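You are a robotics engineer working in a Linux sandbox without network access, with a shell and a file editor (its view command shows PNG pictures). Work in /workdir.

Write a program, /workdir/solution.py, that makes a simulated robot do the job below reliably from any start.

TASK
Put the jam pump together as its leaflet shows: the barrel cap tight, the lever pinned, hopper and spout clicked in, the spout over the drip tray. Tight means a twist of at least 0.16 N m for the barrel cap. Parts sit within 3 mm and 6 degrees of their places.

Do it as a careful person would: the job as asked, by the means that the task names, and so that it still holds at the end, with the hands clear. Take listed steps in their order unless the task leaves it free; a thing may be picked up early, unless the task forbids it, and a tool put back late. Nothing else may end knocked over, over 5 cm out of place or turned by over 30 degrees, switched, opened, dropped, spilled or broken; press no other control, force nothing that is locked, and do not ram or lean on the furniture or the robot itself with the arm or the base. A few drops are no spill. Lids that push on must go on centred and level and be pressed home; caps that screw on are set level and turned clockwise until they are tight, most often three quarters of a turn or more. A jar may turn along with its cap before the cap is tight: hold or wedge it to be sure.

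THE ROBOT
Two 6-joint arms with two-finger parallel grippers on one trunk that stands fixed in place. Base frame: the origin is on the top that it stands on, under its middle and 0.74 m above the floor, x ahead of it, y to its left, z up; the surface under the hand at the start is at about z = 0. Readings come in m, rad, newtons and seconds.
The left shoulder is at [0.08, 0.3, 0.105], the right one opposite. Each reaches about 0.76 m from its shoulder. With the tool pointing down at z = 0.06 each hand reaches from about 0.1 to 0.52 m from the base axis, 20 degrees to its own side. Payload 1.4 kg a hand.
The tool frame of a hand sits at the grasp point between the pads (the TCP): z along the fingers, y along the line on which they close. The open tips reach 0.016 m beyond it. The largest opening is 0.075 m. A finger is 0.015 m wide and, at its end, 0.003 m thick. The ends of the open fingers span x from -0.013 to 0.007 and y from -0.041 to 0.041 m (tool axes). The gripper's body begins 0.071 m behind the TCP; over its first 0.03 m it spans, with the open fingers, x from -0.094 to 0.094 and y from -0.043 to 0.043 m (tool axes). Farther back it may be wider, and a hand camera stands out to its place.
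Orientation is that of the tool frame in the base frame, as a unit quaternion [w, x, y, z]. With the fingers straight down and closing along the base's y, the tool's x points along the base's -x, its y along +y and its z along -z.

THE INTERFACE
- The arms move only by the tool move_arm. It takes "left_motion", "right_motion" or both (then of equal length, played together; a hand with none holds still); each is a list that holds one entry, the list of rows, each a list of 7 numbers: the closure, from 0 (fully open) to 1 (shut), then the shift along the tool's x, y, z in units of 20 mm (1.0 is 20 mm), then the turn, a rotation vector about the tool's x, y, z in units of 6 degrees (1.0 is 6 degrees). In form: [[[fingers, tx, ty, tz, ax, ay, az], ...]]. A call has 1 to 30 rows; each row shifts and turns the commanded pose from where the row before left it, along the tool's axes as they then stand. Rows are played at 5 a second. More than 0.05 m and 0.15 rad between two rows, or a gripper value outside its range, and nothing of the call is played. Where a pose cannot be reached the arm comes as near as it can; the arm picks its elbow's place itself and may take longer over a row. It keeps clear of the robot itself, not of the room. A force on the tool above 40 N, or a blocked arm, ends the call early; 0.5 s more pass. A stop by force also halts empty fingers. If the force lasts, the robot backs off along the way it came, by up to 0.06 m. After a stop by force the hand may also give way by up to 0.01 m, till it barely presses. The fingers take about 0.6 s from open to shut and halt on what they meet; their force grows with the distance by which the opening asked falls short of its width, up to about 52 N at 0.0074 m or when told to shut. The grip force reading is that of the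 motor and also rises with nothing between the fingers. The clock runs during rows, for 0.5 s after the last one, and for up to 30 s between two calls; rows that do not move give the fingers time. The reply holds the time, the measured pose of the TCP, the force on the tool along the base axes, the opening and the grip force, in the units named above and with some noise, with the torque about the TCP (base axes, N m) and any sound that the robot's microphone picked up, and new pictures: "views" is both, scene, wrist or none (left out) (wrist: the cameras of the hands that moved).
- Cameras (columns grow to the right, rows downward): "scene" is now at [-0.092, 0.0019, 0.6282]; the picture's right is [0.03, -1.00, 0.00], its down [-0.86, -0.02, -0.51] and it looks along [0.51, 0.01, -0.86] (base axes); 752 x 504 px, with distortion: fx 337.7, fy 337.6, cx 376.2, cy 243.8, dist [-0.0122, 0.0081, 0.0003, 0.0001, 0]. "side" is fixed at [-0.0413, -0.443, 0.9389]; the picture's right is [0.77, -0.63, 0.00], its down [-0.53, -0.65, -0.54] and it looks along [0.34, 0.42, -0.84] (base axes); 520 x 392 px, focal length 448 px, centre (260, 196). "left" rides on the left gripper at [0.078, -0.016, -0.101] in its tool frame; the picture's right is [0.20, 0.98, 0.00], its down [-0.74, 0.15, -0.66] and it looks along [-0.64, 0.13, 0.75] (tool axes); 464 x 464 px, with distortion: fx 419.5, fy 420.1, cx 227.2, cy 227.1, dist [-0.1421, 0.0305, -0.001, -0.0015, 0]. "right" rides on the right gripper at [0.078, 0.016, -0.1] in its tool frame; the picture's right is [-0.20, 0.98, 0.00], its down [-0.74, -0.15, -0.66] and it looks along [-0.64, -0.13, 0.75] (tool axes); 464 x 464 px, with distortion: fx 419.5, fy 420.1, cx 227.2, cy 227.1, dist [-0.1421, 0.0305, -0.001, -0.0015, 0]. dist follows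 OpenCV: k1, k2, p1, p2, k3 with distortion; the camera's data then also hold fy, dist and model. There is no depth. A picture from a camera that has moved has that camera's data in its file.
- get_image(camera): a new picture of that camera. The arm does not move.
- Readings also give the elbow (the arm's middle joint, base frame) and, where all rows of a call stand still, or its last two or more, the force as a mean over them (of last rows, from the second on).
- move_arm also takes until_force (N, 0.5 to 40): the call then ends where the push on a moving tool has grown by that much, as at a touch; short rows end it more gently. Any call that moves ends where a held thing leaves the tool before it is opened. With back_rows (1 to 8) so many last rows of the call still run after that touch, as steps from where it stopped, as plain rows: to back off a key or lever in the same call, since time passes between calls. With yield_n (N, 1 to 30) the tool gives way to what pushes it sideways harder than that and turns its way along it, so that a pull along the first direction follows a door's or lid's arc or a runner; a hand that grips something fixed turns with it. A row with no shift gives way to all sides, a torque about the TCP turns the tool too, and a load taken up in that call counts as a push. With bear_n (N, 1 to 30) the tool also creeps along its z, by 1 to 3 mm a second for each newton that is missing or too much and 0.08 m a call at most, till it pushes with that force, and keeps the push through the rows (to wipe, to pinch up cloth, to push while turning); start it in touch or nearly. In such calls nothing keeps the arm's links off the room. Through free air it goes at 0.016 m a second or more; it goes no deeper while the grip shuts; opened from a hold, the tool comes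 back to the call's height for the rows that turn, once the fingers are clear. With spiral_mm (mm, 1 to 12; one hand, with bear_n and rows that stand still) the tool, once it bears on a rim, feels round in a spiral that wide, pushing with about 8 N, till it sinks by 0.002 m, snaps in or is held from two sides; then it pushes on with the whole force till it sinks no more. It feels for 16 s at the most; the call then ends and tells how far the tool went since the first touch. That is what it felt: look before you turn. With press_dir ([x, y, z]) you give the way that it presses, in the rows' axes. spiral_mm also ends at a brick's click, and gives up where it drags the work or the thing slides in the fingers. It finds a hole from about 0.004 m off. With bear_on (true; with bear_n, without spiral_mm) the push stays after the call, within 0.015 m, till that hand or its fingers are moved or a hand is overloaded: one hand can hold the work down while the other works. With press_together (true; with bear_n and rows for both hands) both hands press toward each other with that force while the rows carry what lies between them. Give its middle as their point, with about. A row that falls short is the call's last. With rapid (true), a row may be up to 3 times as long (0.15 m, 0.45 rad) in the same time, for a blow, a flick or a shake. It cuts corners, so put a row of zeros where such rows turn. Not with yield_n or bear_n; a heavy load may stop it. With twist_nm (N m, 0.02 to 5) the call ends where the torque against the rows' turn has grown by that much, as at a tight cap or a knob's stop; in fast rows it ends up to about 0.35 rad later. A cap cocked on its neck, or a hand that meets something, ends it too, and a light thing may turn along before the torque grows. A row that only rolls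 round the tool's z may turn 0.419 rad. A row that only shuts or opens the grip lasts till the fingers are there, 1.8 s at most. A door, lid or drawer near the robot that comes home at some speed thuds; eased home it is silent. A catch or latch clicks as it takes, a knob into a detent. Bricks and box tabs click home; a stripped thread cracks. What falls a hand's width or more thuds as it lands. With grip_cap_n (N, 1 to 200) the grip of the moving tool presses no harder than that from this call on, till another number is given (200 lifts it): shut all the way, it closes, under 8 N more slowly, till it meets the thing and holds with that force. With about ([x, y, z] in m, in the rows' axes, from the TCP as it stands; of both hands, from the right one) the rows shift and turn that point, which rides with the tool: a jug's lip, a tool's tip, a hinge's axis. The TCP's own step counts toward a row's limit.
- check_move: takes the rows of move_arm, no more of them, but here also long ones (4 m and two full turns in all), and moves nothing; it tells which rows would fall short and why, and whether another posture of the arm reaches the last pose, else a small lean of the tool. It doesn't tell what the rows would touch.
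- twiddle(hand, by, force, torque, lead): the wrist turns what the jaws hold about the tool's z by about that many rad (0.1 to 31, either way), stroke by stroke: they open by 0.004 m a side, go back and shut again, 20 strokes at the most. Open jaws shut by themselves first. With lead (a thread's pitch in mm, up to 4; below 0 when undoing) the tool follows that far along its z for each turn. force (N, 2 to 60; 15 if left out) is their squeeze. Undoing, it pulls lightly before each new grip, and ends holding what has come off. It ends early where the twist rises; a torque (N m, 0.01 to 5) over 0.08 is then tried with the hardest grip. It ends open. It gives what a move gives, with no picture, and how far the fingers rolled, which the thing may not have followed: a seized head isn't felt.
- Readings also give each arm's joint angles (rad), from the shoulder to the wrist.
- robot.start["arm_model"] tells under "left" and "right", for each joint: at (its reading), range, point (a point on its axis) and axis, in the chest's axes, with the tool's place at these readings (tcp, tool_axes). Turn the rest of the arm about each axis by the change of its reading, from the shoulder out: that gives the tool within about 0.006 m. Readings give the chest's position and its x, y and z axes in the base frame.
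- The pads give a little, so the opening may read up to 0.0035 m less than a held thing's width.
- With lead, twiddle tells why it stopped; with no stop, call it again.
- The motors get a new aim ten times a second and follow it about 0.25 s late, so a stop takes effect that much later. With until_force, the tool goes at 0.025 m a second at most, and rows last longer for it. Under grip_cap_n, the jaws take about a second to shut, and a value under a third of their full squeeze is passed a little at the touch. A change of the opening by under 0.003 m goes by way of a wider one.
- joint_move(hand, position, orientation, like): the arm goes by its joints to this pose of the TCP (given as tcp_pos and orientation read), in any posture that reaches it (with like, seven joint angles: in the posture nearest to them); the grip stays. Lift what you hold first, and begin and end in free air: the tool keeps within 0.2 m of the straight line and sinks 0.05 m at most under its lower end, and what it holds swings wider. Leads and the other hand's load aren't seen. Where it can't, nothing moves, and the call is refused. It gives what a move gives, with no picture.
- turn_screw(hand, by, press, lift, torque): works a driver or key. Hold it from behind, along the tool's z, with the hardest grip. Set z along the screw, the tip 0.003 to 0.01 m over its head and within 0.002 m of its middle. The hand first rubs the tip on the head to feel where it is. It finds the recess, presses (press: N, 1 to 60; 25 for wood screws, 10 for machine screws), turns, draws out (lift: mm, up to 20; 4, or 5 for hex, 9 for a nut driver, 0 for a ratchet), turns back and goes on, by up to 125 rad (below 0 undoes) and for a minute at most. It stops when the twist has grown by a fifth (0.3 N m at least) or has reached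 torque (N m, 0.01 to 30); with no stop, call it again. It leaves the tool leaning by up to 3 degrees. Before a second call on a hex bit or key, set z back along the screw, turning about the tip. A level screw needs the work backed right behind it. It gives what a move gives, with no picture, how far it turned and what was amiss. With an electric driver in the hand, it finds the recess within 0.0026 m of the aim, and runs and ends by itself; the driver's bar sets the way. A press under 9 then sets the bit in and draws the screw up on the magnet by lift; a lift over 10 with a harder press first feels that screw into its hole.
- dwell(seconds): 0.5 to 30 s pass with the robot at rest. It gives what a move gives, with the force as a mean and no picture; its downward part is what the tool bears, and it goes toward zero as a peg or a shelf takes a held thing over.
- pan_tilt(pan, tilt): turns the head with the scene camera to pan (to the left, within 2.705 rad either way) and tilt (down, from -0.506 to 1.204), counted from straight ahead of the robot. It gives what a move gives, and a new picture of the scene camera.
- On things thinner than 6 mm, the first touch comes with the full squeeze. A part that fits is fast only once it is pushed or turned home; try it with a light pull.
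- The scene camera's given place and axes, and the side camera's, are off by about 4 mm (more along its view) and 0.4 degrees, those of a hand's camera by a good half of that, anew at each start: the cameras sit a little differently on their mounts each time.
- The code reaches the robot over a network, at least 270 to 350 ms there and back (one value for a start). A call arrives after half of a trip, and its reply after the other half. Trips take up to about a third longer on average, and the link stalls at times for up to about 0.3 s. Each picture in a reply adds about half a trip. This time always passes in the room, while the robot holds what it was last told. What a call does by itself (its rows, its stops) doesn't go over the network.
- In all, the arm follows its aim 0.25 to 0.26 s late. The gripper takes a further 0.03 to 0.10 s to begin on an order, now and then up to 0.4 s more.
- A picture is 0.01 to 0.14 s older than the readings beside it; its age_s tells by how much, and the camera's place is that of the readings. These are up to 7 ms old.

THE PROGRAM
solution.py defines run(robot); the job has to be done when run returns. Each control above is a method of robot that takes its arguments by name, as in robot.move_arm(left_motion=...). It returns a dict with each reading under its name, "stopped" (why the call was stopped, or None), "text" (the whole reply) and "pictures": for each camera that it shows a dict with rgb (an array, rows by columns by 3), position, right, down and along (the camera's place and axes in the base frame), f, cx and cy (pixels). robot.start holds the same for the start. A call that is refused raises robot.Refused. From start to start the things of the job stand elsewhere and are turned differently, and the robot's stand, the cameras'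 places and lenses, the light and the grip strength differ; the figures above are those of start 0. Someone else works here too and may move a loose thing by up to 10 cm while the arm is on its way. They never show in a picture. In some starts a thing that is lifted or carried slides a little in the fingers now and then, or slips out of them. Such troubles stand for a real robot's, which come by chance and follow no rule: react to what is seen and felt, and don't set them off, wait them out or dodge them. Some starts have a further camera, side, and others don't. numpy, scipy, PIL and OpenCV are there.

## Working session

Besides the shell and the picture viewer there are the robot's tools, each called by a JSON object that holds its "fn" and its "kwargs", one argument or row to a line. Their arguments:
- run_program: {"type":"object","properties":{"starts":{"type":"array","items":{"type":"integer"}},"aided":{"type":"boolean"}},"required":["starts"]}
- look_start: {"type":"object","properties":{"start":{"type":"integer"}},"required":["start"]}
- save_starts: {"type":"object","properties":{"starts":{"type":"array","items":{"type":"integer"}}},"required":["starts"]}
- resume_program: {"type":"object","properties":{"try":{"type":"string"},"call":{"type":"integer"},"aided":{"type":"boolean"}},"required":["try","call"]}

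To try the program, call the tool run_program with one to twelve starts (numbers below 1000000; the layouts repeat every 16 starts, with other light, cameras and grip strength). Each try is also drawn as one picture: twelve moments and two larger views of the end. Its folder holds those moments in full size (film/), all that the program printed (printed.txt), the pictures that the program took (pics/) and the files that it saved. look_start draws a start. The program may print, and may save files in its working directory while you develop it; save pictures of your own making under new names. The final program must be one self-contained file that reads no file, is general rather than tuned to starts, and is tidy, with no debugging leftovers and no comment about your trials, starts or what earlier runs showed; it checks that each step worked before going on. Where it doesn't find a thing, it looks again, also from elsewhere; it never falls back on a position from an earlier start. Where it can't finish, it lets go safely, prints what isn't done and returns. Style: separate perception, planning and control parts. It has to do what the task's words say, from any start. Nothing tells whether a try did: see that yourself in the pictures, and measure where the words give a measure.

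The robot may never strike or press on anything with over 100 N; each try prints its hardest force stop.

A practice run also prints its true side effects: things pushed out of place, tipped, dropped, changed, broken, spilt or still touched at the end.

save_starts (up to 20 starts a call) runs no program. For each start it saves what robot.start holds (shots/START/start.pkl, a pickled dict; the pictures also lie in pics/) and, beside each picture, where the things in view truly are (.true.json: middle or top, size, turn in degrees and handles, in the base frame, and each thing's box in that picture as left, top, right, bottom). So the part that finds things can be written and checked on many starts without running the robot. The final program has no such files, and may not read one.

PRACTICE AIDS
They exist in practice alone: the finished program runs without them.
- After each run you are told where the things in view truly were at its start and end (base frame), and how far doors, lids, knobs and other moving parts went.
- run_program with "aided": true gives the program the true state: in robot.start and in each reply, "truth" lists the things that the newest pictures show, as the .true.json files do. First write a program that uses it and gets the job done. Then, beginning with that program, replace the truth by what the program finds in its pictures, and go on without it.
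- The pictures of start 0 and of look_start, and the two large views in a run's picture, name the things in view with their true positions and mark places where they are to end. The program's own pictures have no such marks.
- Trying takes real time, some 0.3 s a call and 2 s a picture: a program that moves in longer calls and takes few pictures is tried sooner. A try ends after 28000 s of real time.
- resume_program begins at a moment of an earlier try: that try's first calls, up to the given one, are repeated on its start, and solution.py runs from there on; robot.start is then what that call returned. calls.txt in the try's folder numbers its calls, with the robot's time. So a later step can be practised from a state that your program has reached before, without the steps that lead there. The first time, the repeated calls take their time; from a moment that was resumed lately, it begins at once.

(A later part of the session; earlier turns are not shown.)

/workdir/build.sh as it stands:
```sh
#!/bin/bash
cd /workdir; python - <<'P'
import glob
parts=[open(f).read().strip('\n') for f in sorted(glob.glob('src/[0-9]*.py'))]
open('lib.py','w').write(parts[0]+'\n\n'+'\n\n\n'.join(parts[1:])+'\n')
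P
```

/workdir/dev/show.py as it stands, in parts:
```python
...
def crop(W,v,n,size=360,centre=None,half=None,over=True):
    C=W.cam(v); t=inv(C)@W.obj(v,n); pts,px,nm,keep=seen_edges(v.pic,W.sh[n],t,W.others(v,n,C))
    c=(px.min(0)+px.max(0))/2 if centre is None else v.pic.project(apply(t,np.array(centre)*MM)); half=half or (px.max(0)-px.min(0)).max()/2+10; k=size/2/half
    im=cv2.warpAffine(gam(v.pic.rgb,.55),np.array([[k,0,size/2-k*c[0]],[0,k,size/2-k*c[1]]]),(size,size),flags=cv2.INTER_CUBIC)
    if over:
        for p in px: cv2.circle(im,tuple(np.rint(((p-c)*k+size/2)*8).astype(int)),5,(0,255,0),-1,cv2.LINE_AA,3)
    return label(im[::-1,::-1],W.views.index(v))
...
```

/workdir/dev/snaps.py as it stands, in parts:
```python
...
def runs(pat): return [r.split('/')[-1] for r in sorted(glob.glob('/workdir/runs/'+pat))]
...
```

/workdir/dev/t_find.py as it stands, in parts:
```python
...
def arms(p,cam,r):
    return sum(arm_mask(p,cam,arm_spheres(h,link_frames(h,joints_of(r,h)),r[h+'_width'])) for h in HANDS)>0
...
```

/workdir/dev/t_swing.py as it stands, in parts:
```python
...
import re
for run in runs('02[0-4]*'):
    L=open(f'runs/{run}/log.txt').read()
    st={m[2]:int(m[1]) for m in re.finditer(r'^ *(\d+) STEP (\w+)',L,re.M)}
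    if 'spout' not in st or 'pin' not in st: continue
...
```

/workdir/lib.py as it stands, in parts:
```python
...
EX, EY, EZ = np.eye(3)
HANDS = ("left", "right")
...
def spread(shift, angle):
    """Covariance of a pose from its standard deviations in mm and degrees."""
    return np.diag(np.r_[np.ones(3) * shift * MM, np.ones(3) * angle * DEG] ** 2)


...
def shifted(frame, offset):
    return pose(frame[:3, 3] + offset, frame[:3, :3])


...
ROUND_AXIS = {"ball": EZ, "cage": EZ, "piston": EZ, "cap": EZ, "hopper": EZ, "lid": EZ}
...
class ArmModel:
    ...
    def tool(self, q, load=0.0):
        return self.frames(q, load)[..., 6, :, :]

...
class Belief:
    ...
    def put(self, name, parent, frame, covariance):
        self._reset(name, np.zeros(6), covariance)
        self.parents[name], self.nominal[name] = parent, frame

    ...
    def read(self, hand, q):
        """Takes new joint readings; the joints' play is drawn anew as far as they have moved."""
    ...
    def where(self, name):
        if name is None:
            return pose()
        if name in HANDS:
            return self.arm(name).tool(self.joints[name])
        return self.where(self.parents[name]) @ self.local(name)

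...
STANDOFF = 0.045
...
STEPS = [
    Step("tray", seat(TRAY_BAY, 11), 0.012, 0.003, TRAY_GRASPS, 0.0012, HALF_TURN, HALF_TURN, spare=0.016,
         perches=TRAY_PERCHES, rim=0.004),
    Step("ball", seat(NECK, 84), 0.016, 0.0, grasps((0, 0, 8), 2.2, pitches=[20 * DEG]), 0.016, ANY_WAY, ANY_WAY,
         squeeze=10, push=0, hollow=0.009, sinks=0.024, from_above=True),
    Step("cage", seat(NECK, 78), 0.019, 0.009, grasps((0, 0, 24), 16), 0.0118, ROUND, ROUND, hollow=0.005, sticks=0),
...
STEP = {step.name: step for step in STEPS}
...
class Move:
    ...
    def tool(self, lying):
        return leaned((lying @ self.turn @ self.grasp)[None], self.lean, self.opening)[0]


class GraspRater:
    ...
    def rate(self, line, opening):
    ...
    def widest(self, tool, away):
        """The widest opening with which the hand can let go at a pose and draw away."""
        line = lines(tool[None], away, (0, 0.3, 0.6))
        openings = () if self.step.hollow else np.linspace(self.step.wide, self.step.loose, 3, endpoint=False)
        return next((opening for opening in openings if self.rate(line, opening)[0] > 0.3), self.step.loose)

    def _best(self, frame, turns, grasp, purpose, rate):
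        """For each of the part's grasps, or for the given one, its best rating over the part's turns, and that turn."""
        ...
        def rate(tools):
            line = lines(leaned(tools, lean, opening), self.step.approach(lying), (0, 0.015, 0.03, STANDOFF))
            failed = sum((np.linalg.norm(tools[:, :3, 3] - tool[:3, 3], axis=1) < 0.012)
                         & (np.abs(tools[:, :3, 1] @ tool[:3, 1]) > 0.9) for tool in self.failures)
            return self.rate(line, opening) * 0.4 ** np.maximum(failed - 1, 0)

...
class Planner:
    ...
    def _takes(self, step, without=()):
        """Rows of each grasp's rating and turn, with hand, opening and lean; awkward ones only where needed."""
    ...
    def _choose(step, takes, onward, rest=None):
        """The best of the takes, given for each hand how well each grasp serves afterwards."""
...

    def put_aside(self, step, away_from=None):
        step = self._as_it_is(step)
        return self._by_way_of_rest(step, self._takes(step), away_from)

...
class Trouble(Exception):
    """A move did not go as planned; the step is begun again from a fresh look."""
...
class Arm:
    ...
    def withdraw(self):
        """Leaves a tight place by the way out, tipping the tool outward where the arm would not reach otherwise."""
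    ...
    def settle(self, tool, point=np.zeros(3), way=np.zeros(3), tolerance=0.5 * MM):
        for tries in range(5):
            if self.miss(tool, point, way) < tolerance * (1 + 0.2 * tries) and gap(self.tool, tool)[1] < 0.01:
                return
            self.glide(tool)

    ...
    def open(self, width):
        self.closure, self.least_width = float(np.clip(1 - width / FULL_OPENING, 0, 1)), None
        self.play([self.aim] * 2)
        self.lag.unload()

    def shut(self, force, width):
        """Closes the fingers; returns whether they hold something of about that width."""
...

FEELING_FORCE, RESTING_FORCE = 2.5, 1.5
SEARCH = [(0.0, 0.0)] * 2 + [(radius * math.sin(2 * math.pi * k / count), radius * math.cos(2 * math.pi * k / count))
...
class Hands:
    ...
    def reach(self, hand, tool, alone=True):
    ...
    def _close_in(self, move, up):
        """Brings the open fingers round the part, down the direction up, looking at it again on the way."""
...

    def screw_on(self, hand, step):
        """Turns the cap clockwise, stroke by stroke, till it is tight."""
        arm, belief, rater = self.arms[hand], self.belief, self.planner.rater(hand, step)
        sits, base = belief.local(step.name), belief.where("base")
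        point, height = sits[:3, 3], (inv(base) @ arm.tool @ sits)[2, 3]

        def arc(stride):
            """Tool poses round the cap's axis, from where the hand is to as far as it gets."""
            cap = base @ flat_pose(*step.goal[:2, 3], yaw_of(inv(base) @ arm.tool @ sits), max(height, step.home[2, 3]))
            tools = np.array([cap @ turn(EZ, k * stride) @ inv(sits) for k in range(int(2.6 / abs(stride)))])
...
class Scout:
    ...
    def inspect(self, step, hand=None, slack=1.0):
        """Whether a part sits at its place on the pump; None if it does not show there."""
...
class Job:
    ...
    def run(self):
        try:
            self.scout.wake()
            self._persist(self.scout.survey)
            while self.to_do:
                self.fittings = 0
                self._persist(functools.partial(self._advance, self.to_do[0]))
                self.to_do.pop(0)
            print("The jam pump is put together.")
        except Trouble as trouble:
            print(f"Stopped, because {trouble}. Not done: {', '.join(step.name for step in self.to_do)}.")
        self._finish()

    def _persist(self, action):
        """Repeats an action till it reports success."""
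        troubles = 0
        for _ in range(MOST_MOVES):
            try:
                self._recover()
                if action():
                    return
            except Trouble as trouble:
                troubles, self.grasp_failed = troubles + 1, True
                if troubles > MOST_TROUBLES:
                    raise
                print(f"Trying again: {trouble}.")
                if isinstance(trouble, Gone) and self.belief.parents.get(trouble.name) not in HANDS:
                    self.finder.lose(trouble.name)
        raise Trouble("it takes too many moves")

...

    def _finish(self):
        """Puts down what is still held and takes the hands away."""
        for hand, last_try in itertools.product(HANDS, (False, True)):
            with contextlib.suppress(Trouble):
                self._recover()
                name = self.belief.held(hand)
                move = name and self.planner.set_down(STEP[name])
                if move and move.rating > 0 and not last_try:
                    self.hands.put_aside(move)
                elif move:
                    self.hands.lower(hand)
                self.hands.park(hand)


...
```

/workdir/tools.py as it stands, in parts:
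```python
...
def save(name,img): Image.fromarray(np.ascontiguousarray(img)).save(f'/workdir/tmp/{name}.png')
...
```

```bash
cd /workdir && for r in 024_start131 020_start67; do s=$(grep "STEP spout" runs/$r/log.txt | awk '{print $1}'); echo == $r $s; awk -v s=$s '$1>=s && $1<=s+85' runs/$r/log.txt | grep -v -E "scan|focus|misses|fit |sight" | cut -c1-170 | head -48; done
```

```text
== 024_start131 446
 446    seating pin 0.33 slant 0.22 [1.  1.1 3.6] vs truth [ 2.6 -2.1 -1.8]
 446   INSPECT pin True [1.  1.1 3.6] TRUE off [-0.8  0.8 -0. ] tilt 92 yaw 97
 446 CHECKPOINT spout cpu 65
 446 STEP spout
 447   MOVE spout 0.48 left ('68/-20', array([ 2.3,  0.6, 36.4])) (array([353.7, 128.8]), 53)  0.8s
 448     route right 1 0.0s
 449     route left 1 0.0s
 453     settle 1 calls [-0.9 -0.3 -1.1] 0.39 deg sag [ 1. -2. -2.  0.  1.  2.] play [1. 2. 1. 1. 2. 2.]
 456     settle 2 calls [ 0.5  0.2 -0.1] 0.12 deg sag [-1. -2. -0. -0.  1.  1.] play [0. 2. 1. 1. 2. 1.]
 457     shut w 20.7 F 46.0 True
 459     route left 1 0.0s
 464     settle 2 calls [0.2 0.2 0.7] 0.22 deg sag [-1. -0. -1. -0. -3. -1.] play [0. 3. 1. 1. 2. 1.]
 466     settle 1 calls [ 0.3 -0.1 -0.5] 0.06 deg sag [-1. -1. -1.  1. -3. -1.] play [0. 2. 1. 1. 2. 1.]
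 466    push spout 65/-20 in hand [-11.   -0.   35.1] [-21.1 158.2  -3.6] vs truth [-0.8  0.3 -2.4]
 467     bear F0.0 at [-10.1  15.5  75.4] off [-0.1  1.3 -0.5] rot [0.  0.1 0. ] Fread [ 1.7 -0.4  0.2] w 20.7 Tz 0.04
 468     bear F0.0 at [-11.3  15.5  70.8] off [-1.3  1.2 -1.6] rot [ 0.2  0.4 -0. ] Fread [-2.2  0.1 -1.7] w 20.7 Tz -0.01
 469     bear F0.0 at [-10.5  14.8  68.4] off [-0.5  0.6  0.6] rot [ 0.   0.1 -0.1] Fread [-0.1 -0.1 -0.9] w 20.7 Tz -0.01
 470     bear F0.0 at [-10.2  14.9  65.6] off [-0.2  0.7  0.3] rot [ 0.   0.1 -0.1] Fread [-0.1 -0.7 -0.7] w 20.7 Tz -0.03
 471     bear F0.0 at [-10.7  15.2  61.7] off [-0.8  1.  -0.9] rot [ 0.1  0.1 -0.1] Fread [ 0.7  1.2 -1.2] w 20.7 Tz -0.01
 472     bear F0.0 at [-10.  15.  61.] off [-0.1  0.7  2.3] rot [-0. -0. -0.] Fread [1.2 0.1 0.5] w 20.7 Tz 0.04
 473    TEXT heard: snap
 473     bear F2.5 at [-9.7 14.8 60.7] off [0.2 0.5 2.7] rot [-0.2 -0.1 -0. ] Fread [1.6 0.4 5. ] w 20.7 Tz -0.05
 474     bear F1.5 at [-10.4  14.6  60.9] off [-0.7 -0.2  0.3] rot [ 0.   0.1 -0. ] Fread [-0.5 -1.3 -0.2] w 20.7 Tz -0.05
 474    inserted spout short 0.0 [0.062, 0.104]
 475     settle 0 calls [ 0.1 -0.  -0.1] 0.03 deg sag [0. 0. 0. 0. 0. 0.] play [0. 2. 1. 1. 2. 1.]
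 477   MOVE spout 0.54 left ('38/10', array([-1. ,  0.3, 36. ])) False  0.7s
 478     route left 2 0.1s
 483     settle 1 calls [ 0.1 -0.7 -0.2] 0.15 deg sag [-0. -0. -0.  1.  1.  0.] play [0. 2. 1. 1. 2. 1.]
 485     settle 1 calls [-0.4 -0.3  0.1] 0.32 deg sag [-1. -1.  1. -1. -1. -2.] play [0. 2. 2. 1. 2. 1.]
 486     shut w 20.7 F 49.1 True
 487    TEXT heard: pop
 488     route left 1 0.0s
 494     settle 3 calls [-0.6 -0.1 -1.6] 0.32 deg sag [ 1. -1.  2. -3.  1.  1.] play [1. 2. 1. 0. 1. 0.]
 497     settle 2 calls [-0.  -0.3 -0.7] 0.18 deg sag [ 1. -1. -1. -0.  1.  2.] play [1. 2. 1. 1. 1. 1.]
 498     settle 0 calls [ 0.1 -0.2 -0.8] 0.17 deg sag [ 1. -1. -1. -0.  1.  2.] play [1. 2. 1. 1. 1. 1.]
 498    push spout -15/11 in hand [ 5.7 -0.2 36.2] [ -22.3 -167.8    1.2] vs truth [ 2.1  0.2 -1.7]
 499     bear F0.0 at [-10.1  14.1  76.5] off [-0.2 -0.1  0.8] rot [-0.   0.1 -0.2] Fread [ 0.   0.3 -1.2] w 20.7 Tz -0.03
 500     bear F0.0 at [-9.9 13.4 73.8] off [ 0.  -0.8  0.3] rot [-0.1 -0.  -0.2] Fread [ 0.6 -0.2 -0.6] w 20.7 Tz -0.02
 501     bear F0.0 at [-10.   13.7  71.5] off [-0.1 -0.5  0.7] rot [-0.1  0.2  0.3] Fread [ 0.1  0.5 -0.4] w 20.7 Tz -0.02
 502     bear F0.0 at [-9.7 13.8 68.7] off [ 0.2 -0.4  0.2] rot [ 0.1 -0.1  0.3] Fread [ 0.4  1.1 -0.5] w 20.6 Tz -0.01
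 503     bear F0.0 at [-10.1  13.8  65.8] off [-0.2 -0.4  0.1] rot [ 0.1 -0.1  0.3] Fread [-0.4  0.8 -0. ] w 20.6 Tz -0.02
 504     bear F0.0 at [-9.5 13.7 62.2] off [ 0.4 -0.5 -0.6] rot [ 0.  -0.3  0.3] Fread [ 0.6 -0.7 -0.6] w 20.6 Tz 0.02
 505    TEXT heard: snap
 505     bear F0.0 at [-9.3 14.  60.1] off [ 0.6 -0.2  0.9] rot [ 0.  -0.3  0.4] Fread [1.8 1.3 0.5] w 20.7 Tz -0.04
 506     bear F1.5 at [-9.2 13.9 60.3] off [ 0.1 -0.1  0.2] rot [ 0.1 -0.1 -0. ] Fread [0.4 0.3 1.4] w 20.6 Tz -0.07
 506    inserted spout short 0.0 [0.06, 0.104]
 509     settle 2 calls [-0.4  1.1  0.2] 0.36 deg sag [ 1. -1.  1. -4.  0.  0.] play [1. 2. 1. 2. 1. 1.]
 511    seating spout 0.13 slant 0.88 [-0.7  0.2  0.5] vs truth [ 0.9  0.4 -0.8]
== 020_start67 447
 447    seating pin 0.09 slant 0.70 [-0.5  1.5  0.3] vs truth [ 1.1 -0.3 -1.4]
 447   INSPECT pin True [-0.5  1.5  0.3] TRUE off [-0.8  0.8 -0. ] tilt 92 yaw 97
 447 CHECKPOINT spout cpu 56
 447 STEP spout
 448   MOVE spout 0.49 left ('67/-20', array([ 2.3,  0.6, 36.4])) (array([357.5, 131.7]), 53)  0.5s
 449     route right 1 0.0s
 450     route left 1 0.0s
 454     settle 1 calls [-0.   0.3  0.3] 0.27 deg sag [-0. -2.  2.  0. -1.  1.] play [1. 2. 3. 2. 2. 1.]
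 456     settle 1 calls [ 0.5 -0.5 -0.5] 0.39 deg sag [ 0. -3.  1.  1.  1.  1.] play [1. 2. 2. 2. 2. 1.]
 457     shut w 20.8 F 47.3 True
 459     route left 1 0.0s
 467     settle 5 calls [-0.4 -0.3 -0.4] 0.21 deg sag [ 1. -4.  1.  1. -4. -2.] play [1. 2. 2. 1. 1. 1.]
 473     settle 5 calls [-2.4  0.3 -1.6] 0.45 deg sag [-0. -4. -1.  0. -4. -1.] play [1. 2. 1. 0. 1. 1.]
 476     settle 2 calls [-0.2 -0.3  0.4] 0.25 deg sag [-0. -3. -2.  1. -3.  0.] play [1. 2. 2. 0. 1. 1.]
 476    push spout 65/-21 in hand [-11.3   0.1  33.9] [-21.4 157.8  -3.8] vs truth [-0.4  0.1 -1.4]
 477     bear F0.0 at [-9.  14.8 77.8] off [0.9 0.5 0.9] rot [ 0.1 -0.3  0.2] Fread [-0.4 -0.2 -1.1] w 20.8 Tz 0.01
 478     bear F0.0 at [-9.2 14.7 75.9] off [0.8 0.5 1.1] rot [-0.1 -0.1  0.2] Fread [ 1.3 -0.2  0.7] w 20.8 Tz 0.06
 479     bear F0.0 at [-10.3  14.2  73.5] off [-0.3 -0.   0.6] rot [-0.1 -0.2 -0.3] Fread [ 0.7 -0.3  0.3] w 20.8 Tz 0.00
 480     bear F0.0 at [-10.2  14.6  71.6] off [-0.3  0.4  1.1] rot [0.  0.1 0. ] Fread [-0.6  0.8 -0.4] w 20.8 Tz -0.01
 481     bear F0.0 at [-10.6  14.6  68.3] off [-0.6  0.4 -0.2] rot [-0. -0.  0.] Fread [ 1.   0.3 -0.3] w 20.8 Tz 0.02
 482     bear F0.0 at [-10.1  14.4  66.8] off [-0.2  0.2  1.5] rot [-0.  -0.2 -0.1] Fread [-0.4  0.4  0.8] w 20.8 Tz 0.00
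 483     bear F0.0 at [-10.4  14.7  65. ] off [-0.5  0.5  1.2] rot [ 0.1  0.1 -0. ] Fread [-0.  -0.5 -0.4] w 20.8 Tz -0.01
 484     bear F0.0 at [-10.   14.7  62.9] off [-0.1  0.5  0.9] rot [-0.  -0.   0.1] Fread [ 1.9 -0.4  0.2] w 20.8 Tz -0.03
 485     bear F0.0 at [-10.5  14.   61.6] off [-0.5 -0.3  1.7] rot [-0.  -0.1 -0. ] Fread [1.  0.  1.6] w 20.8 Tz 0.03
 486     bear F0.0 at [-9.8 14.5 61.5] off [0.1 0.3 2.9] rot [-0.1 -0.1 -0. ] Fread [0.1 0.2 0.9] w 20.8 Tz 0.00
 487    TEXT heard: snap
 487     bear F2.5 at [-10.4  13.7  61. ] off [-0.4 -0.6  2.5] rot [-0.3 -0.1 -0.1] Fread [0.7 0.4 3.9] w 20.8 Tz 0.02
 488     bear F1.5 at [-11.   13.9  61.2] off [-0.6  0.3  0.2] rot [ 0.1  0.1 -0. ] Fread [-2.1 -1.4 -0.8] w 20.8 Tz 0.03
 488    inserted spout short 0.0 [0.062, 0.104]
 490     settle 1 calls [0.2 0.1 0.4] 0.23 deg sag [-0. -1.  2. -2. -1.  1.] play [1. 2. 1. 0. 1. 2.]
 492   MOVE spout 0.61 left ('38/15', array([-1.6,  0.4, 36.3])) False  0.2s
 493     route left 2 0.1s
 498     settle 1 calls [-0.4  0.3  0.9] 0.26 deg sag [-1.  2. -1. -0. -2. -1.] play [1. 2. 1. 0. 1. 1.]
 501     settle 2 calls [-0.2 -0.2 -0.3] 0.26 deg sag [-1.  2.  2. -3. -2.  0.] play [1. 2. 1. 1. 1. 1.]
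 502     shut w 20.8 F 47.5 True
 503    TEXT heard: pop
 504     route left 1 0.0s
 509     settle 2 calls [-0.4  0.  -1.6] 0.21 deg sag [ 1. -0. -0. -2. -0.  1.] play [1. 2. 2. 1. 1. 1.]
 512     settle 2 calls [-0.4 -0.1  0. ] 0.16 deg sag [ 0. -0. -1. -1. -1.  1.] play [1. 2. 2. 1. 2. 1.]
 515     settle 2 calls [0.2 0.4 0.2] 0.27 deg sag [-0. -1. -1. -0. -2. -2.] play [1. 2. 2. 0. 1. 1.]
 515    push spout -15/13 in hand [ 6.5 -0.1 33.9] [ -22.5 -165.3    2.4] vs truth [ 1.1  0.5 -0.5]
 516     bear F0.0 at [-10.1  14.3  76. ] off [-0.2  0.1 -0.8] rot [-0.2  0.1 -0. ] Fread [ 1.8 -0.8  0.6] w 20.8 Tz 0.06
 517     bear F0.0 at [-10.6  13.6  72.5] off [-0.7 -0.6 -0.5] rot [-0.1  0.1 -0.2] Fread [1.9 0.1 0.9] w 20.8 Tz 0.01
 518     bear F0.0 at [-10.1  14.7  67.9] off [-0.2  0.5 -1.6] rot [ 0.1 -0.1 -0.1] Fread [0.3 0.2 0.7] w 20.8 Tz -0.05
 519     bear F0.0 at [-10.4  14.2  64.1] off [-0.5  0.  -0.8] rot [-0.  -0.  -0.1] Fread [-0.  -0.4 -1.4] w 20.8 Tz -0.01
 520     bear F0.0 at [-10.2  14.2  62.2] off [-0.3 -0.   1.1] rot [-0.1 -0.1 -0.1] Fread [-0.1 -0.2  2.8] w 20.8 Tz 0.00
 521     bear F0.0 at [-10.2  14.   62.1] off [-0.3 -0.2  2.9] rot [-0.1 -0.1 -0.1] Fread [ 0.7 -0.1  2.9] w 20.8 Tz 0.02
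 522    TEXT heard: snap
```

```bash
cd /workdir && cat src/40_room.py src/24_body.py
```

```text
# ======================================================================================
# Planning, part 1: clearances and paths
# ======================================================================================

FAR = 0.095
TRAVEL_CLEARANCE = np.array([0.022, 0.028, 0.02])  # fingers and load, rest of the arm, the robot itself
PARKED = np.array([0.0, -0.5, 1.3, 1.05, 0.0, 0.0])


def surroundings_shape():
    """What bounds the bench, in the leaflet's frame: the wall behind it and the next bench's board."""
    s = Shape()
    s.box(186, 400, -1500, 1500, 0, 1500)
    add_board(s, 400, 1400)
    return s


def side_wall_shape():
    """The limit of the bench to the right of the pump."""
    s = Shape()
    s.box(-1000, 1000, -900, -585, 0, 1500)
    return s


SURROUNDINGS, SIDE_WALL = surroundings_shape(), side_wall_shape()


def upper_arm_shape(frames):
    s = Shape()
    shoulder, elbow, wrist, hand = (frames[k, :3, 3] / MM for k in (1, 2, 3, 5))
    for a, b, radius in ((shoulder * (1, 1, 0), shoulder + 50 * EZ, 60), (shoulder, elbow, 55), (elbow, wrist, 75),
                         (wrist, hand, 90)):
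        s.cylinder(a - 25 * unit(b - a), b + 25 * unit(b - a), radius)
    return s


class Room:
    """A snapshot of everything that one arm has to keep clear of; in the doubts there may be a missing part."""

    def __init__(self, belief, hand, clutter, doubts, other_posture=None):
        self.hand, self.model, self.doubts, self.bodies = hand, belief.arm(hand), doubts, {}
        other = belief.arm(OTHER[hand]).frames(belief.joints[OTHER[hand]] if other_posture is None else other_posture)
        self.add("other arm", upper_arm_shape(other), pose())
        self.add("other hand", gripper_shape(belief.openings[OTHER[hand]]), other[6])
        self.add("stand", STAND, pose())
        for name in belief.things():
            if belief.parents[name] != hand:
                self.add(name, SHAPES[name], belief.where(name))
        if "leaflet" in self.bodies:
            self.add("surroundings", SURROUNDINGS, belief.where("leaflet"))
        if "base" in self.bodies:
            self.add("side wall", SIDE_WALL, pose(belief.where("base")[:3, 3]))
        for k, (shape, frame) in enumerate(clutter):
            self.add(k, shape, frame)

    def add(self, name, shape, frame):
        corners = apply(frame, list(itertools.product(*np.transpose(shape.bounds))))
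        self.bodies[name] = shape, inv(frame), corners.min(0) - FAR, corners.max(0) + FAR

    def distance(self, points, skip=()):
        """How far points (..., 3) are from the nearest body, up to FAR."""
        flat = points.reshape(-1, 3)
        out, (x, y, z) = np.full(len(flat), FAR), np.ascontiguousarray(flat.T)
        for name, (shape, back, low, high) in self.bodies.items():
            near = np.flatnonzero((z < high[2]) & (y > low[1]) & (y < high[1]) & (x > low[0]) & (x < high[0]))
            if len(near) and name not in skip:
                out[near] = np.minimum(out[near], shape.distance(apply(back, flat[near])))
        return out.reshape(points.shape[:-1])

    def own_clearance(self, q, opening):
        """The gap between the hand and the robot's own body, as the robot reckons it."""
        frames = link_frames(self.hand, q)
        centres = arm_spheres(self.hand, frames, opening)
        hand, lower = centres[:, OUTER_SPHERES], centres[:, FOREARM_END:]
        gaps = np.linalg.norm(hand[:, :, None] - lower[:, None], axis=-1) - SPHERE_RADII[FOREARM_END:]
        to_stand = STAND.distance(centres[:, FINGERS_END:FOREARM_END].reshape(-1, 3)).reshape(len(q), -1)
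        swing = np.c_[np.cos(q[:, 0]), np.sin(SIDE[self.hand] * q[:, 0])]
        wrist_out = ((frames[:, 5, :2, 3] - arm_root(self.hand)[:2]) * swing).sum(1)
        return np.min([(gaps.min(2) - SPHERE_RADII[OUTER_SPHERES]).min(1), wrist_out - 0.025,
                       (to_stand - SPHERE_RADII[FINGERS_END:FOREARM_END]).min(1)], 0)

    def clearances(self, q, opening, load=None, skip=(), low=False):
        """For each posture the gaps left to the fingers and their load, to the rest of the arm, and to the robot.

        load holds points in the tool frame. With low, the fingers may come down to the table and touch what is
        named in skip.
        """
        frames = self.model.frames(q)
        centres = arm_spheres(self.hand, frames, opening)
        tips, radii = centres[:, :FINGERS_END], SPHERE_RADII[:FINGERS_END]
        if load is not None:
            carried = load @ frames[:, 6, :3, :3].swapaxes(1, 2) + frames[:, 6, None, :3, 3]
            tips, radii = np.concatenate([tips, carried], 1), np.r_[radii, np.zeros(len(load))]
        fingers = np.minimum(self.distance(tips, skip), FAR if low else tips[..., 2])
        rest = centres[:, FINGERS_END:-3]
        rest = np.minimum(self.distance(rest, ("stand",)), rest[..., 2]) - SPHERE_RADII[FINGERS_END:-3]
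        return np.c_[(fingers - radii).min(1), rest.min(1), self.own_clearance(q, opening)]

    def doubt_gaps(self, q, opening):
        """For each posture the gap left to each of the doubts."""
        gaps = np.zeros((len(q), len(self.doubts)))
        for k, (shape, frame) in enumerate(self.doubts):
            centres = apply(inv(frame), arm_spheres(self.hand, self.model.frames(q), opening)[:, :FOREARM_END])
            distances = shape.distance(centres.reshape(-1, 3)).reshape(len(q), -1)
            gaps[:, k] = (distances - SPHERE_RADII[:FOREARM_END]).min(1)
        return gaps


def sweep(hand, a, b, step):
    """Postures from a to b, such that no part of the hand moves much more than step between two of them."""
    probes = arm_spheres(hand, link_frames(hand, np.linspace(a, b, 9)), 0.0)[:, OUTER_SPHERES]
    length = np.linalg.norm(np.diff(probes, axis=0), axis=-1).max() * 8
    return np.linspace(a, b, int(length / step) + 2)


class PathFinder:
    """Straight joint moves from one posture to another; the ends may be tighter than the way between them."""

    WEIGHTS = np.array([1.0, 1.0, 1.0, 0.6, 0.5, 0.3])

    def __init__(self, room, start, goal, opening, load, random):
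        self.room, self.opening, self.load, self.random, self.share = room, opening, load, random, 1.0
        self.ends = np.array([start, goal])
        self.end_places = self._places(self.ends)
        self.end_gaps = self._gaps(self.ends)

    def _places(self, q):
        return arm_spheres(self.room.hand, link_frames(self.room.hand, q), 0.0)[:, OUTER_SPHERES]

    def _gaps(self, q):
        return np.c_[self.room.clearances(q, self.opening, self.load), self.room.doubt_gaps(q, self.opening)]

    def _fine(self, q):
        away = np.linalg.norm(self._places(q)[:, None] - self.end_places, axis=-1).max(-1)
        usual = np.r_[TRAVEL_CLEARANCE * (self.share, self.share, 1), np.full(len(self.room.doubts), 0.02 * self.share)]
        needed = np.minimum((self.end_gaps - 3 * MM + 0.12 * self.share * away[..., None]).min(1), usual)
        return (self._gaps(q) >= needed).all(1)

    def _free(self, a, b):
        q = sweep(self.room.hand, a, b, 0.015)
        return self._fine(q[::4]).all() and self._fine(q).all()

    def _length(self, a, b):
        return np.linalg.norm((a - b) * self.WEIGHTS, axis=-1)

    def _waypoints(self, scatter):
        """Free postures round the way, with the arm more or less drawn up."""
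        share, raised = self.random.uniform(0, 1, (2, 120, 1))
        share = np.clip(2 * share - 0.5, 0, 1)
        q = self.ends[0] + share * (self.ends[1] - self.ends[0])
        q[:, 1:4] += raised ** 2 * (PARKED[1:4] - q[:, 1:4])
        q += self.random.normal(size=q.shape) * scatter * self.random.uniform(0, 1, (len(q), 1)) / self.WEIGHTS ** 0.5
        q = q[joint_margin(q) > 0.08]
        return q[self._fine(q)] if len(q) else q

    def _joined(self, tree, node):
        """A free way to the node from the tree's root, or from one of its two nearest ends; it joins the tree."""
        nearest = sorted(tree[1:], key=lambda way: self._length(way[-1], node))[:2]
        way = next((way + [node] for way in tree[:1] + nearest if self._free(way[-1], node)), None)
        tree += [way] if way else []
        return way

    def _shortened(self, way):
        """The waypoints after the first, without those that can be left out."""
        if len(way) == 1:
            return []
        k = next((k for k in range(len(way) - 1, 1, -1) if self._free(way[0], way[k])), 1)
        return [way[k]] + self._shortened(way[k:])

    def _retraced(self, trail, tree):
        """A way back along the postures by which the arm came, and on from there through the goal's tree."""
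        way, self.share = [self.ends[0]], 0.4
        for node in reversed(trail):
            if self._free(way[-1], node):
                way.append(node)
                back = self._joined(tree, node)
                if back:
                    return self._shortened(way + back[-2::-1])
        return None

    def find(self, trail):
        """The waypoints after the start, or None. Ways grow from both ends till they meet, at last with less room."""
        if self._free(*self.ends):
            return [self.ends[1]]
        trees = [[[end]] for end in self.ends]
        for scatter, self.share in ((0.15, 1), (0.4, 1), (0.8, 1), (0.2, 0.6), (0.5, 0.6), (0.9, 0.5)):
            for node in sorted(self._waypoints(scatter), key=lambda q: self._length(q, self.ends).sum()):
                out, back = (self._joined(tree, node) for tree in trees)
                if out and back:
                    return self._shortened(out + back[-2::-1])
        return self._retraced(trail, trees[1])
# ======================================================================================
# The robot's body as spheres (written in mm)
# ======================================================================================

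CAMERA_MOUNT = {"left": exp6(np.array([0.0781, -0.0161, -0.1006, -0.5994, -0.4877, 1.304])),
                "right": exp6(np.array([0.0781, 0.0163, -0.0996, -0.514, -0.633, 1.6898]))}
FULL_OPENING = 0.075
FINGER_SLICES = ((16, -7.5, 6.5, 2.1), (0, -19.5, 7.4, 4.3), (-14, -30, 8, 6.3), (-32, -43, 8.5, 13.5),
                 (-52, -60, 9, 21.5), (-62, -68, 9, 25))  # z, back and front x, and thickness at the front


def _chain(link, a, b, radius, count, spreads=0):
    return [(link, *point, radius, spreads) for point in np.linspace(a, b, count)]


def _arm_spheres(hand):
    """Rows of link, centre, radius and the share of the opening by which the sphere moves along y."""
    rows = []
    for sign in (-1, 1):
        for z, back, front, thick in FINGER_SLICES:
            depth = z - thick / 2 if z > 0 else z
            rows += _chain(6, (front - thick / 2, sign * thick / 2, depth), (back + thick / 4, sign * thick / 4, depth),
                           thick / 2, 3, sign / 2)
        rows += _chain(6, (-10, sign * 22, -66), (-60, sign * 22, -66), 9, 3, sign / 2)
    fingers = len(rows)
    for y in (-33, 0, 33):
        rows += _chain(6, (-8, y, -80), (-78, y, -80), 15, 4)
    rows += _chain(6, (-44, 0, -105), (-44, 0, -180), 32, 4) + _chain(6, (-84, 0, -100), (-84, 0, -100), 19, 1)
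    rows += _chain(6, (0, 0, -118), (60, 12 * SIDE[hand], -120), 11, 4)
    rows += _chain(6, (84, 16 * SIDE[hand], -107), (84, 16 * SIDE[hand], -107), 19, 1)
    hand_end = len(rows)
    for angle in np.arange(6) * math.pi / 3:
        rows += _chain(3, (-78, 18 * math.cos(angle), 74 + 18 * math.sin(angle)), (0, 0, 0), 15, 1)
    rows += _chain(3, (-50, 0, 74), (-40, 0, 30), 36, 2) + _chain(3, (0, 0, 0), (0, 0, 0), 38, 1)
    rows += _chain(2, (-60, 0, 210), (-60, 0, 100), 33, 4)
    forearm_end = len(rows)
    rows += _chain(2, (-55, 0, 55), (0, 0, 0), 48, 3) + _chain(1, (0, 0, 215), (0, 0, 45), 37, 6)
    rows += _chain(0, (20, 0, 105), (10, 0, 70), 46, 2) + _chain(0, (0, 0, 30), (0, 0, 30), 46, 1)
    rows = np.array(rows)
    return rows[:, 0].astype(int), rows[:, 1:4] * MM, rows[:, 4] * MM, rows[:, 5], (fingers, hand_end, forearm_end)


ARM_SPHERES = {hand: _arm_spheres(hand) for hand in HANDS}
FINGERS_END, HAND_END, FOREARM_END = ARM_SPHERES["left"][4]
SPHERE_RADII = ARM_SPHERES["left"][2]
OUTER_SPHERES = np.r_[0:FINGERS_END:7, FINGERS_END:HAND_END]


def arm_spheres(hand, frames, opening):
    """Centres (..., spheres, 3) for link frames (..., 7, 4, 4)."""
    links, centres, _, spreads, _ = ARM_SPHERES[hand]
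    centres = centres + np.outer(spreads * opening, EY)
    out = np.empty(frames.shape[:-3] + centres.shape)
    for link in np.unique(links):
        frame, own = frames[..., link, :, :], links == link
        out[..., own, :] = centres[own] @ frame[..., :3, :3].swapaxes(-1, -2) + frame[..., None, :3, 3]
    return out


def gripper_shape(opening):
    """A hand as solids in its tool frame."""
    s = Shape()
    heights = (16, 8, 0, -8, -16, -27, -39, -50, -61)
    z, *profile = np.transpose(FINGER_SLICES[::-1])
    for sign in (-1, 1):
        for high, low in zip(heights, heights[1:]):
            back, front, thick = (np.interp(low, z, column) for column in profile)
            s.box(back, front, *sorted(sign * (opening / 2 / MM + np.array([0, thick]))), low, high)
    s.box(-70, 9, -opening / 2 / MM - 30, opening / 2 / MM + 30, -75, -58)
    s.box(-92, 6, -47, 47, -95, -66)
    s.cylinder((-44, 0, -90), (-44, 0, -195), 32)
    s.box(-103, 70, -22, 22, -131, -95)
    s.box(65, 103, -35, 35, -126, -88)
    return s


def stand_shape():
    """The head's mast and the plates that the arms stand on."""
    s = Shape()
    s.cylinder((0, 0, 0), (0, 0, 75), 47)
    s.cylinder((0, 0, 60), (-140, 0, 560), 24)
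    s.cylinder((-130, 0, 540), (-130, 0, 700), 75)
    for y in (-300, 300):
        s.box(22, 100, y - 102, y + 102, 0, 8)
    return s


STAND = stand_shape()
```

```bash
cd /workdir && ./py - <<'E'
from PIL import Image
ims=[Image.open(f'runs/025_start{s}/film.png').crop((0,0,1280,600)) for s in (148,150)]
o=Image.new('RGB',(1280,1200)); [o.paste(i,(0,600*k)) for k,i in enumerate(ims)]; o.save('tmp/a.png')
E
awk '{print $1,$2,$4,$5,$6,$7,$8,$9,$10}' runs/025_start148/calls.txt | grep -v -E "move_arm *$|pan_tilt *$|joint_move *$" | head; ls runs/025_start148/pics | tail -62 | grep png | tr '\n' ' '
```

```text
521_scene.png 527_left.png 529_left.png 535_left.png 538_left.png 542_left.png 554_left.png 555_scene.png 560_left.png 562_left.png 566_left.png 569_scene.png 571_scene.png 572_scene.png 573_scene.png 576_left.png 581_left.png 583_left.png 587_left.png 592_left.png 598_left.png 615_left.png 616_scene.png 622_left.png 624_left.png 628_left.png 632_left.png 638_left.png 640_left.png 651_left.png 658_left.png 
```

View /workdir/tmp/a.png

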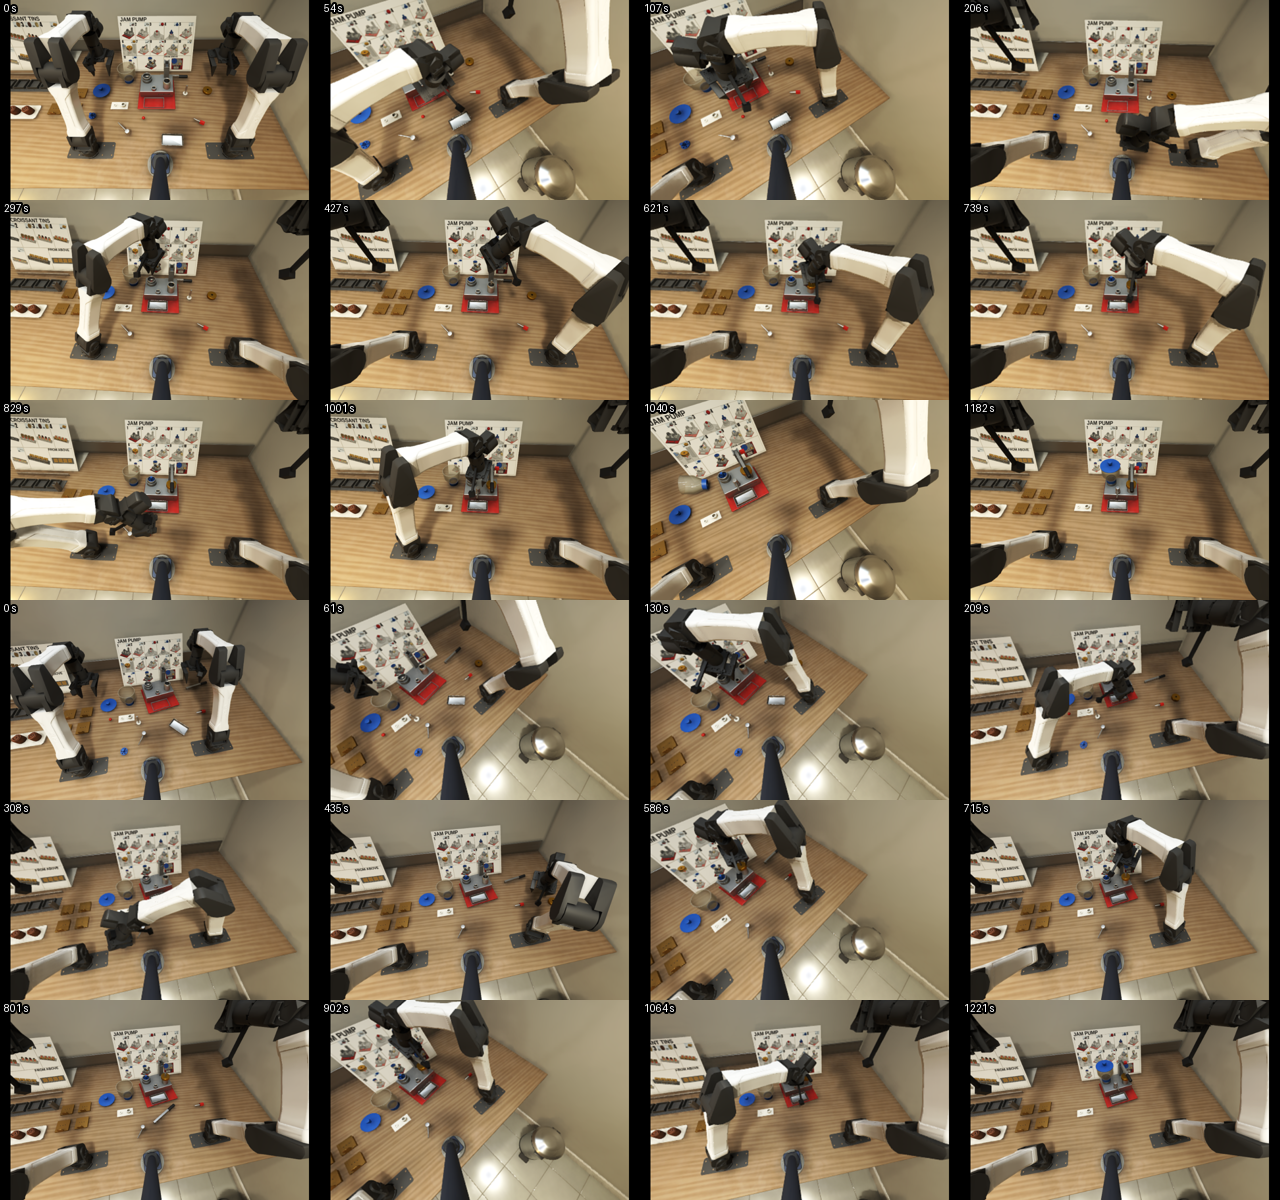

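```bash
cd /workdir && cat > dev/t_after.py <<'E'
"true changes of each part after its own step"
from dev.snaps import *
import re
order=[s.name for s in STEPS]
for run in runs('019*')+runs('02[0-4]*'):
    L=open(f'runs/{run}/log.txt').read()
    st={m[2]:int(m[1]) for m in re.finditer(r'^ *(\d+) STEP (\w+)',L,re.M)}
    ref={}; out=[]
    for n,k,a,r in read(run):
        for t in r.get('truth') or []:
            name=NAME.get(t['name'],t['name'])
            if name not in order[:-1] or name=='ball': continue
            nxt=order[order.index(name)+1]
            if nxt not in st or n<st[nxt]-3: continue
            v=np.r_[np.array(t['centre'])*1000,0 if name in ROUND_AXIS or name=='pin' else t['yaw']]
            if name in ref and (np.linalg.norm(v[:3]-ref[name][:3])>1.8 or abs((v[3]-ref[name][3]+180)%360-180)>1.5):
                out.append('%s@%s+%d %s'%(name,*max(((s,n-c) for s,c in st.items() if c<=n),key=lambda x:-x[1]),(v-ref[name]).round())); ref[name]=v
            ref.setdefault(name,v)
    if out: print(run,' '.join(out)[:300],flush=True)
E
timeout 550 ./py -m dev.t_after
```

```text
019_start49 piston@cap+34 [-2. -2.  1.  0.] piston@cap+36 [ 2.  2. -1.  0.] pin@pin+52 [ 1. -5.  0.  0.]
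019_start53 tray@tray+33 [ 2. -2. -5. -2.]
019_start55 piston@cap+42 [-2.  2.  1.  0.] piston@cap+44 [ 2. -2. -1.  0.]
019_start57 piston@cap+45 [-2. -2.  1.  0.] piston@cap+47 [ 2.  1. -1.  0.] lever@lever+59 [-1. -3.  0.  2.]
019_start62 piston@cap+29 [-1. -2.  1.  0.] piston@cap+31 [ 2.  2. -1.  0.]
020_start67 lever@spout+77 [-1. -2.  0.  1.]
020_start70 cage@cage+36 [ 0.  0. -2.  0.]
020_start76 piston@cap+26 [-3. -1.  1.  0.] piston@cap+29 [ 2.  1. -1.  0.] cage@hopper+71 [-3.  7.  2.  0.]
020_start79 tray@tray+58 [ 3.  2. -5. -1.]
021_start84 tray@tray+26 [ 1.  1. -2.  1.]
022_start100 cage@cage+36 [-1.  0. -4.  0.] piston@cap+73 [-1.  2.  0.  0.] piston@cap+76 [ 2. -2. -1.  0.]
022_start103 piston@cap+30 [-2.  2.  1.  0.] piston@cap+32 [ 2. -2. -1.  0.]
022_start96 cage@cage+61 [ 0.  0. -2.  0.]
022_start98 cage@cage+34 [ 0.  0. -4.  0.]
023_start114 tray@tray+36 [ 0.  0. -2.  0.]
023_start123 lever@hopper+62 [-1.  3.  0. -3.]
024_start128 piston@cap+37 [-2. -1.  0.  0.]
024_start129 piston@cap+34 [-2. -2.  1.  0.] piston@cap+35 [ 2.  2. -1.  0.]
024_start131 piston@cap+29 [-2. -2.  1.  0.] piston@cap+30 [ 2.  2. -1.  0.] lever@spout+61 [ 0. -3.  0.  2.]
```

```bash
cd /workdir && cat > tmp/e.py <<'E'
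from dev.ed import *
sub('44_','''        openings = () if self.step.hollow else np.linspace(self.step.wide, self.step.loose, 3, endpoint=False)
        return next((opening for opening in openings if self.rate(line, opening)[0] > 0.3), self.step.loose)
''','''        openings = () if self.step.hollow else np.linspace(self.step.wide, self.step.loose, 3, endpoint=False)
        enough = np.clip(0.9 * self.rate(line, self.step.loose)[0], 0.3, 0.9)
        return next((opening for opening in openings if self.rate(line, opening)[0] > enough), self.step.loose)
''')
sub('44_','''    def put_aside(self, step, away_from=None):
''','''    def in_place(self, step):
        """The best grasp of a part that is to stay where it is."""
        return self._choose(step, self._takes(step), dict.fromkeys(HANDS, 9.0))

    def put_aside(self, step, away_from=None):
''')
sub('60_','''    def screw_on(self, hand, step):
''','''    def straighten(self, move):
        """Closes the fingers lightly round a part's place on the pump, which pushes the part there."""
        arm, step = self.arms[move.hand], move.step
        arm.open(move.opening)
        self.reach(move.hand, shifted(move.tool(self.belief.where(step.name)), STANDOFF * EZ))
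        self._close_in(move, EZ)
        arm.settle(move.tool(self.belief.where("base") @ step.home))
        arm.shut(LIGHT_GRIP, step.width)
        arm.open(move.opening)
        arm.withdraw()

    def screw_on(self, hand, step):
''')
sub('60_','FEELING_FORCE, RESTING_FORCE = 2.5, 1.5','FEELING_FORCE, RESTING_FORCE, LIGHT_GRIP = 2.5, 1.5, 10.0')
sub('60_','''            while self.to_do:
                self.fittings = 0
                self._persist(functools.partial(self._advance, self.to_do[0]))
                self.to_do.pop(0)
            print(''','''            self._work_through(self._advance)
            self.to_do = [STEP["lever"]]
            self._work_through(self._review)
            print(''')
sub('60_','''    def _persist(self, action):
''','''    def _work_through(self, action):
        while self.to_do:
            self.fittings = 0
            self._persist(functools.partial(action, self.to_do[0]))
            self.to_do.pop(0)

    def _persist(self, action):
''')
sub('60_','''    def _finish(self):
''','''    def _review(self, step):
        """Looks again at a part with some play, which a passing hand may have brushed; returns whether it is straight."""
        if step.name in self.finder.missing:
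            self.belief.put(step.name, "base", step.home, spread(3, 4))
        if self.scout.inspect(step, slack=0.9 * 1.3 ** self.fittings) is not False:
            return True
        move = self.planner.in_place(step)
        if move.rating <= 0:
            raise Trouble(f"there is no way to straighten the {step.name}")
        self.hands.straighten(move)
        self.fittings += 1
        return False

    def _finish(self):
''')
E
./py tmp/e.py && ./build.sh; awk 'length>120' src/*.py; cat dev/t_normal.py; sed -n 1,40p dev/t_chain.py
```

```text
        """Looks again at a part with some play, which a passing hand may have brushed; returns whether it is straight."""
"normal planning for each step and each layout"
from dev.t_chain import *
seen={}
for r in sorted(glob.glob('runs/02[0-2]_*/ck_lid.pkl'))+sorted(glob.glob('runs/02[0-2]_*/ck_tray.pkl')):
    run=r.split('/')[1]; seen.setdefault(int(run.split('start')[1])%16,run)
for lay,run in sorted(seen.items()):
    out=[]; t=time.time()
    for st in STEPS:
        if not os.path.exists(f'runs/{run}/ck_{st.name}.pkl'): continue
        J=job(run,st.name)
        if st.name not in J.belief.parents: continue
        ok,o=chain(J,st.name); out.append(st.name[:3]+':'+('' if ok else 'FAIL ')+','.join(o))
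    print(lay,' '.join(out),'%.0fs'%(time.time()-t),flush=True)
"planner coverage for toppled parts: python -m dev.t_chain part[,part] count"
from dev.scans import *
import lib,time,collections
class U(pickle.Unpickler):
    def find_class(s,m,n): return getattr(lib,n) if m in('solution','__main__','sol') or m.startswith('solution') else super().find_class(m,n)
def job(run,name):
    ck=U(open(f'runs/{run}/ck_{name}.pkl','rb')).load(); J=Job.__new__(Job); J.belief=b=Belief(); vars(b).update(ck[1]); J.planner=Planner(b)
    b.joints={h:PARKED.copy() for h in HANDS}; J.pinching=None; J.grasp_failed=False; J.stalls=0
    for (lo,hi),F in ck[3]: sh=Shape(); sh.box(*np.c_[lo,hi].ravel()*1000); J.planner.clutter.append((sh,F))
    return J
def chain(J,name,most=8):
    b=J.belief; step=STEP[name]; out=[]
    for _ in range(most):
        m=J._next_move(step); n=m.step.name
        if m.rating<=0: return False,out
        out.append('%.2f%s%s%s'%(m.rating,m.hand[0],'' if n==name else '('+n+')','/meet' if m.meeting is not None else '/pinch' if not m.carries else '/rest' if m.rest is not None else ''))
        if b.parents[n]!=m.hand:
            lying=b.where(n); sits=inv(m.grasp)
            if m.meeting is None: J.pinching=None if m.carries else m.hand
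            b.put(n,m.hand,sits,spread(1,1)); b.openings[m.hand]=m.step.width
        if m.rest is not None:
            J.pinching=None
            b.put(n,'base',inv(b.where('base'))@m.rest,spread(1,1)) if m.rest[2,3]>.05 and n=='spout' else b.put(n,None,m.rest,spread(1,1))
        elif m.carries and m.meeting is None: return True,out
    return False,out
def landing(J,name,rest,rng):
    b=J.belief; room=J.planner.room('left',(name,'other arm','other hand')); a=b.where(name)[:2,3]; z=(b.where('base')@STEP[name].goal)[:2,3]
    while True:
        s=rng.uniform()**2; F=flat_pose(*(a+s*(z-a)+rng.normal(0,.02+.07*s,2)),rng.uniform(0,6.3))@rest
        if room.distance(apply(F,SHAPES[name].cloud)).min()>.001: return F
if __name__=='__main__':
  for name in sys.argv[1].split(','):
    R=[r.split('/')[1] for r in sorted(glob.glob(f'runs/02[0-2]_*/ck_{name}.pkl'))]
    rests=TOPPLED[name]+([pose()] if name!='spout' else [])
    for k,rest in enumerate(rests):
        rng=np.random.default_rng(k); res=[]; t=time.time()
        for i in range(int(sys.argv[2])):
            run=R[i*7%len(R)]; J=job(run,name); F=landing(J,name,rest,rng); J.belief.put(name,None,F,spread(1,1)); B=inv(J.belief.where('base'))@F
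            ok,out=chain(J,name); res.append((ok,len(out)))
            if (not ok and os.environ.get('V')) or os.environ.get('V')=='2': print('   ',i,run[-3:],'at',(F[:2,3]*1000).round(),'base',(B[:2,3]*1000).round(),'yaw',round(yaw_of(F)/DEG),ok,*out)
```

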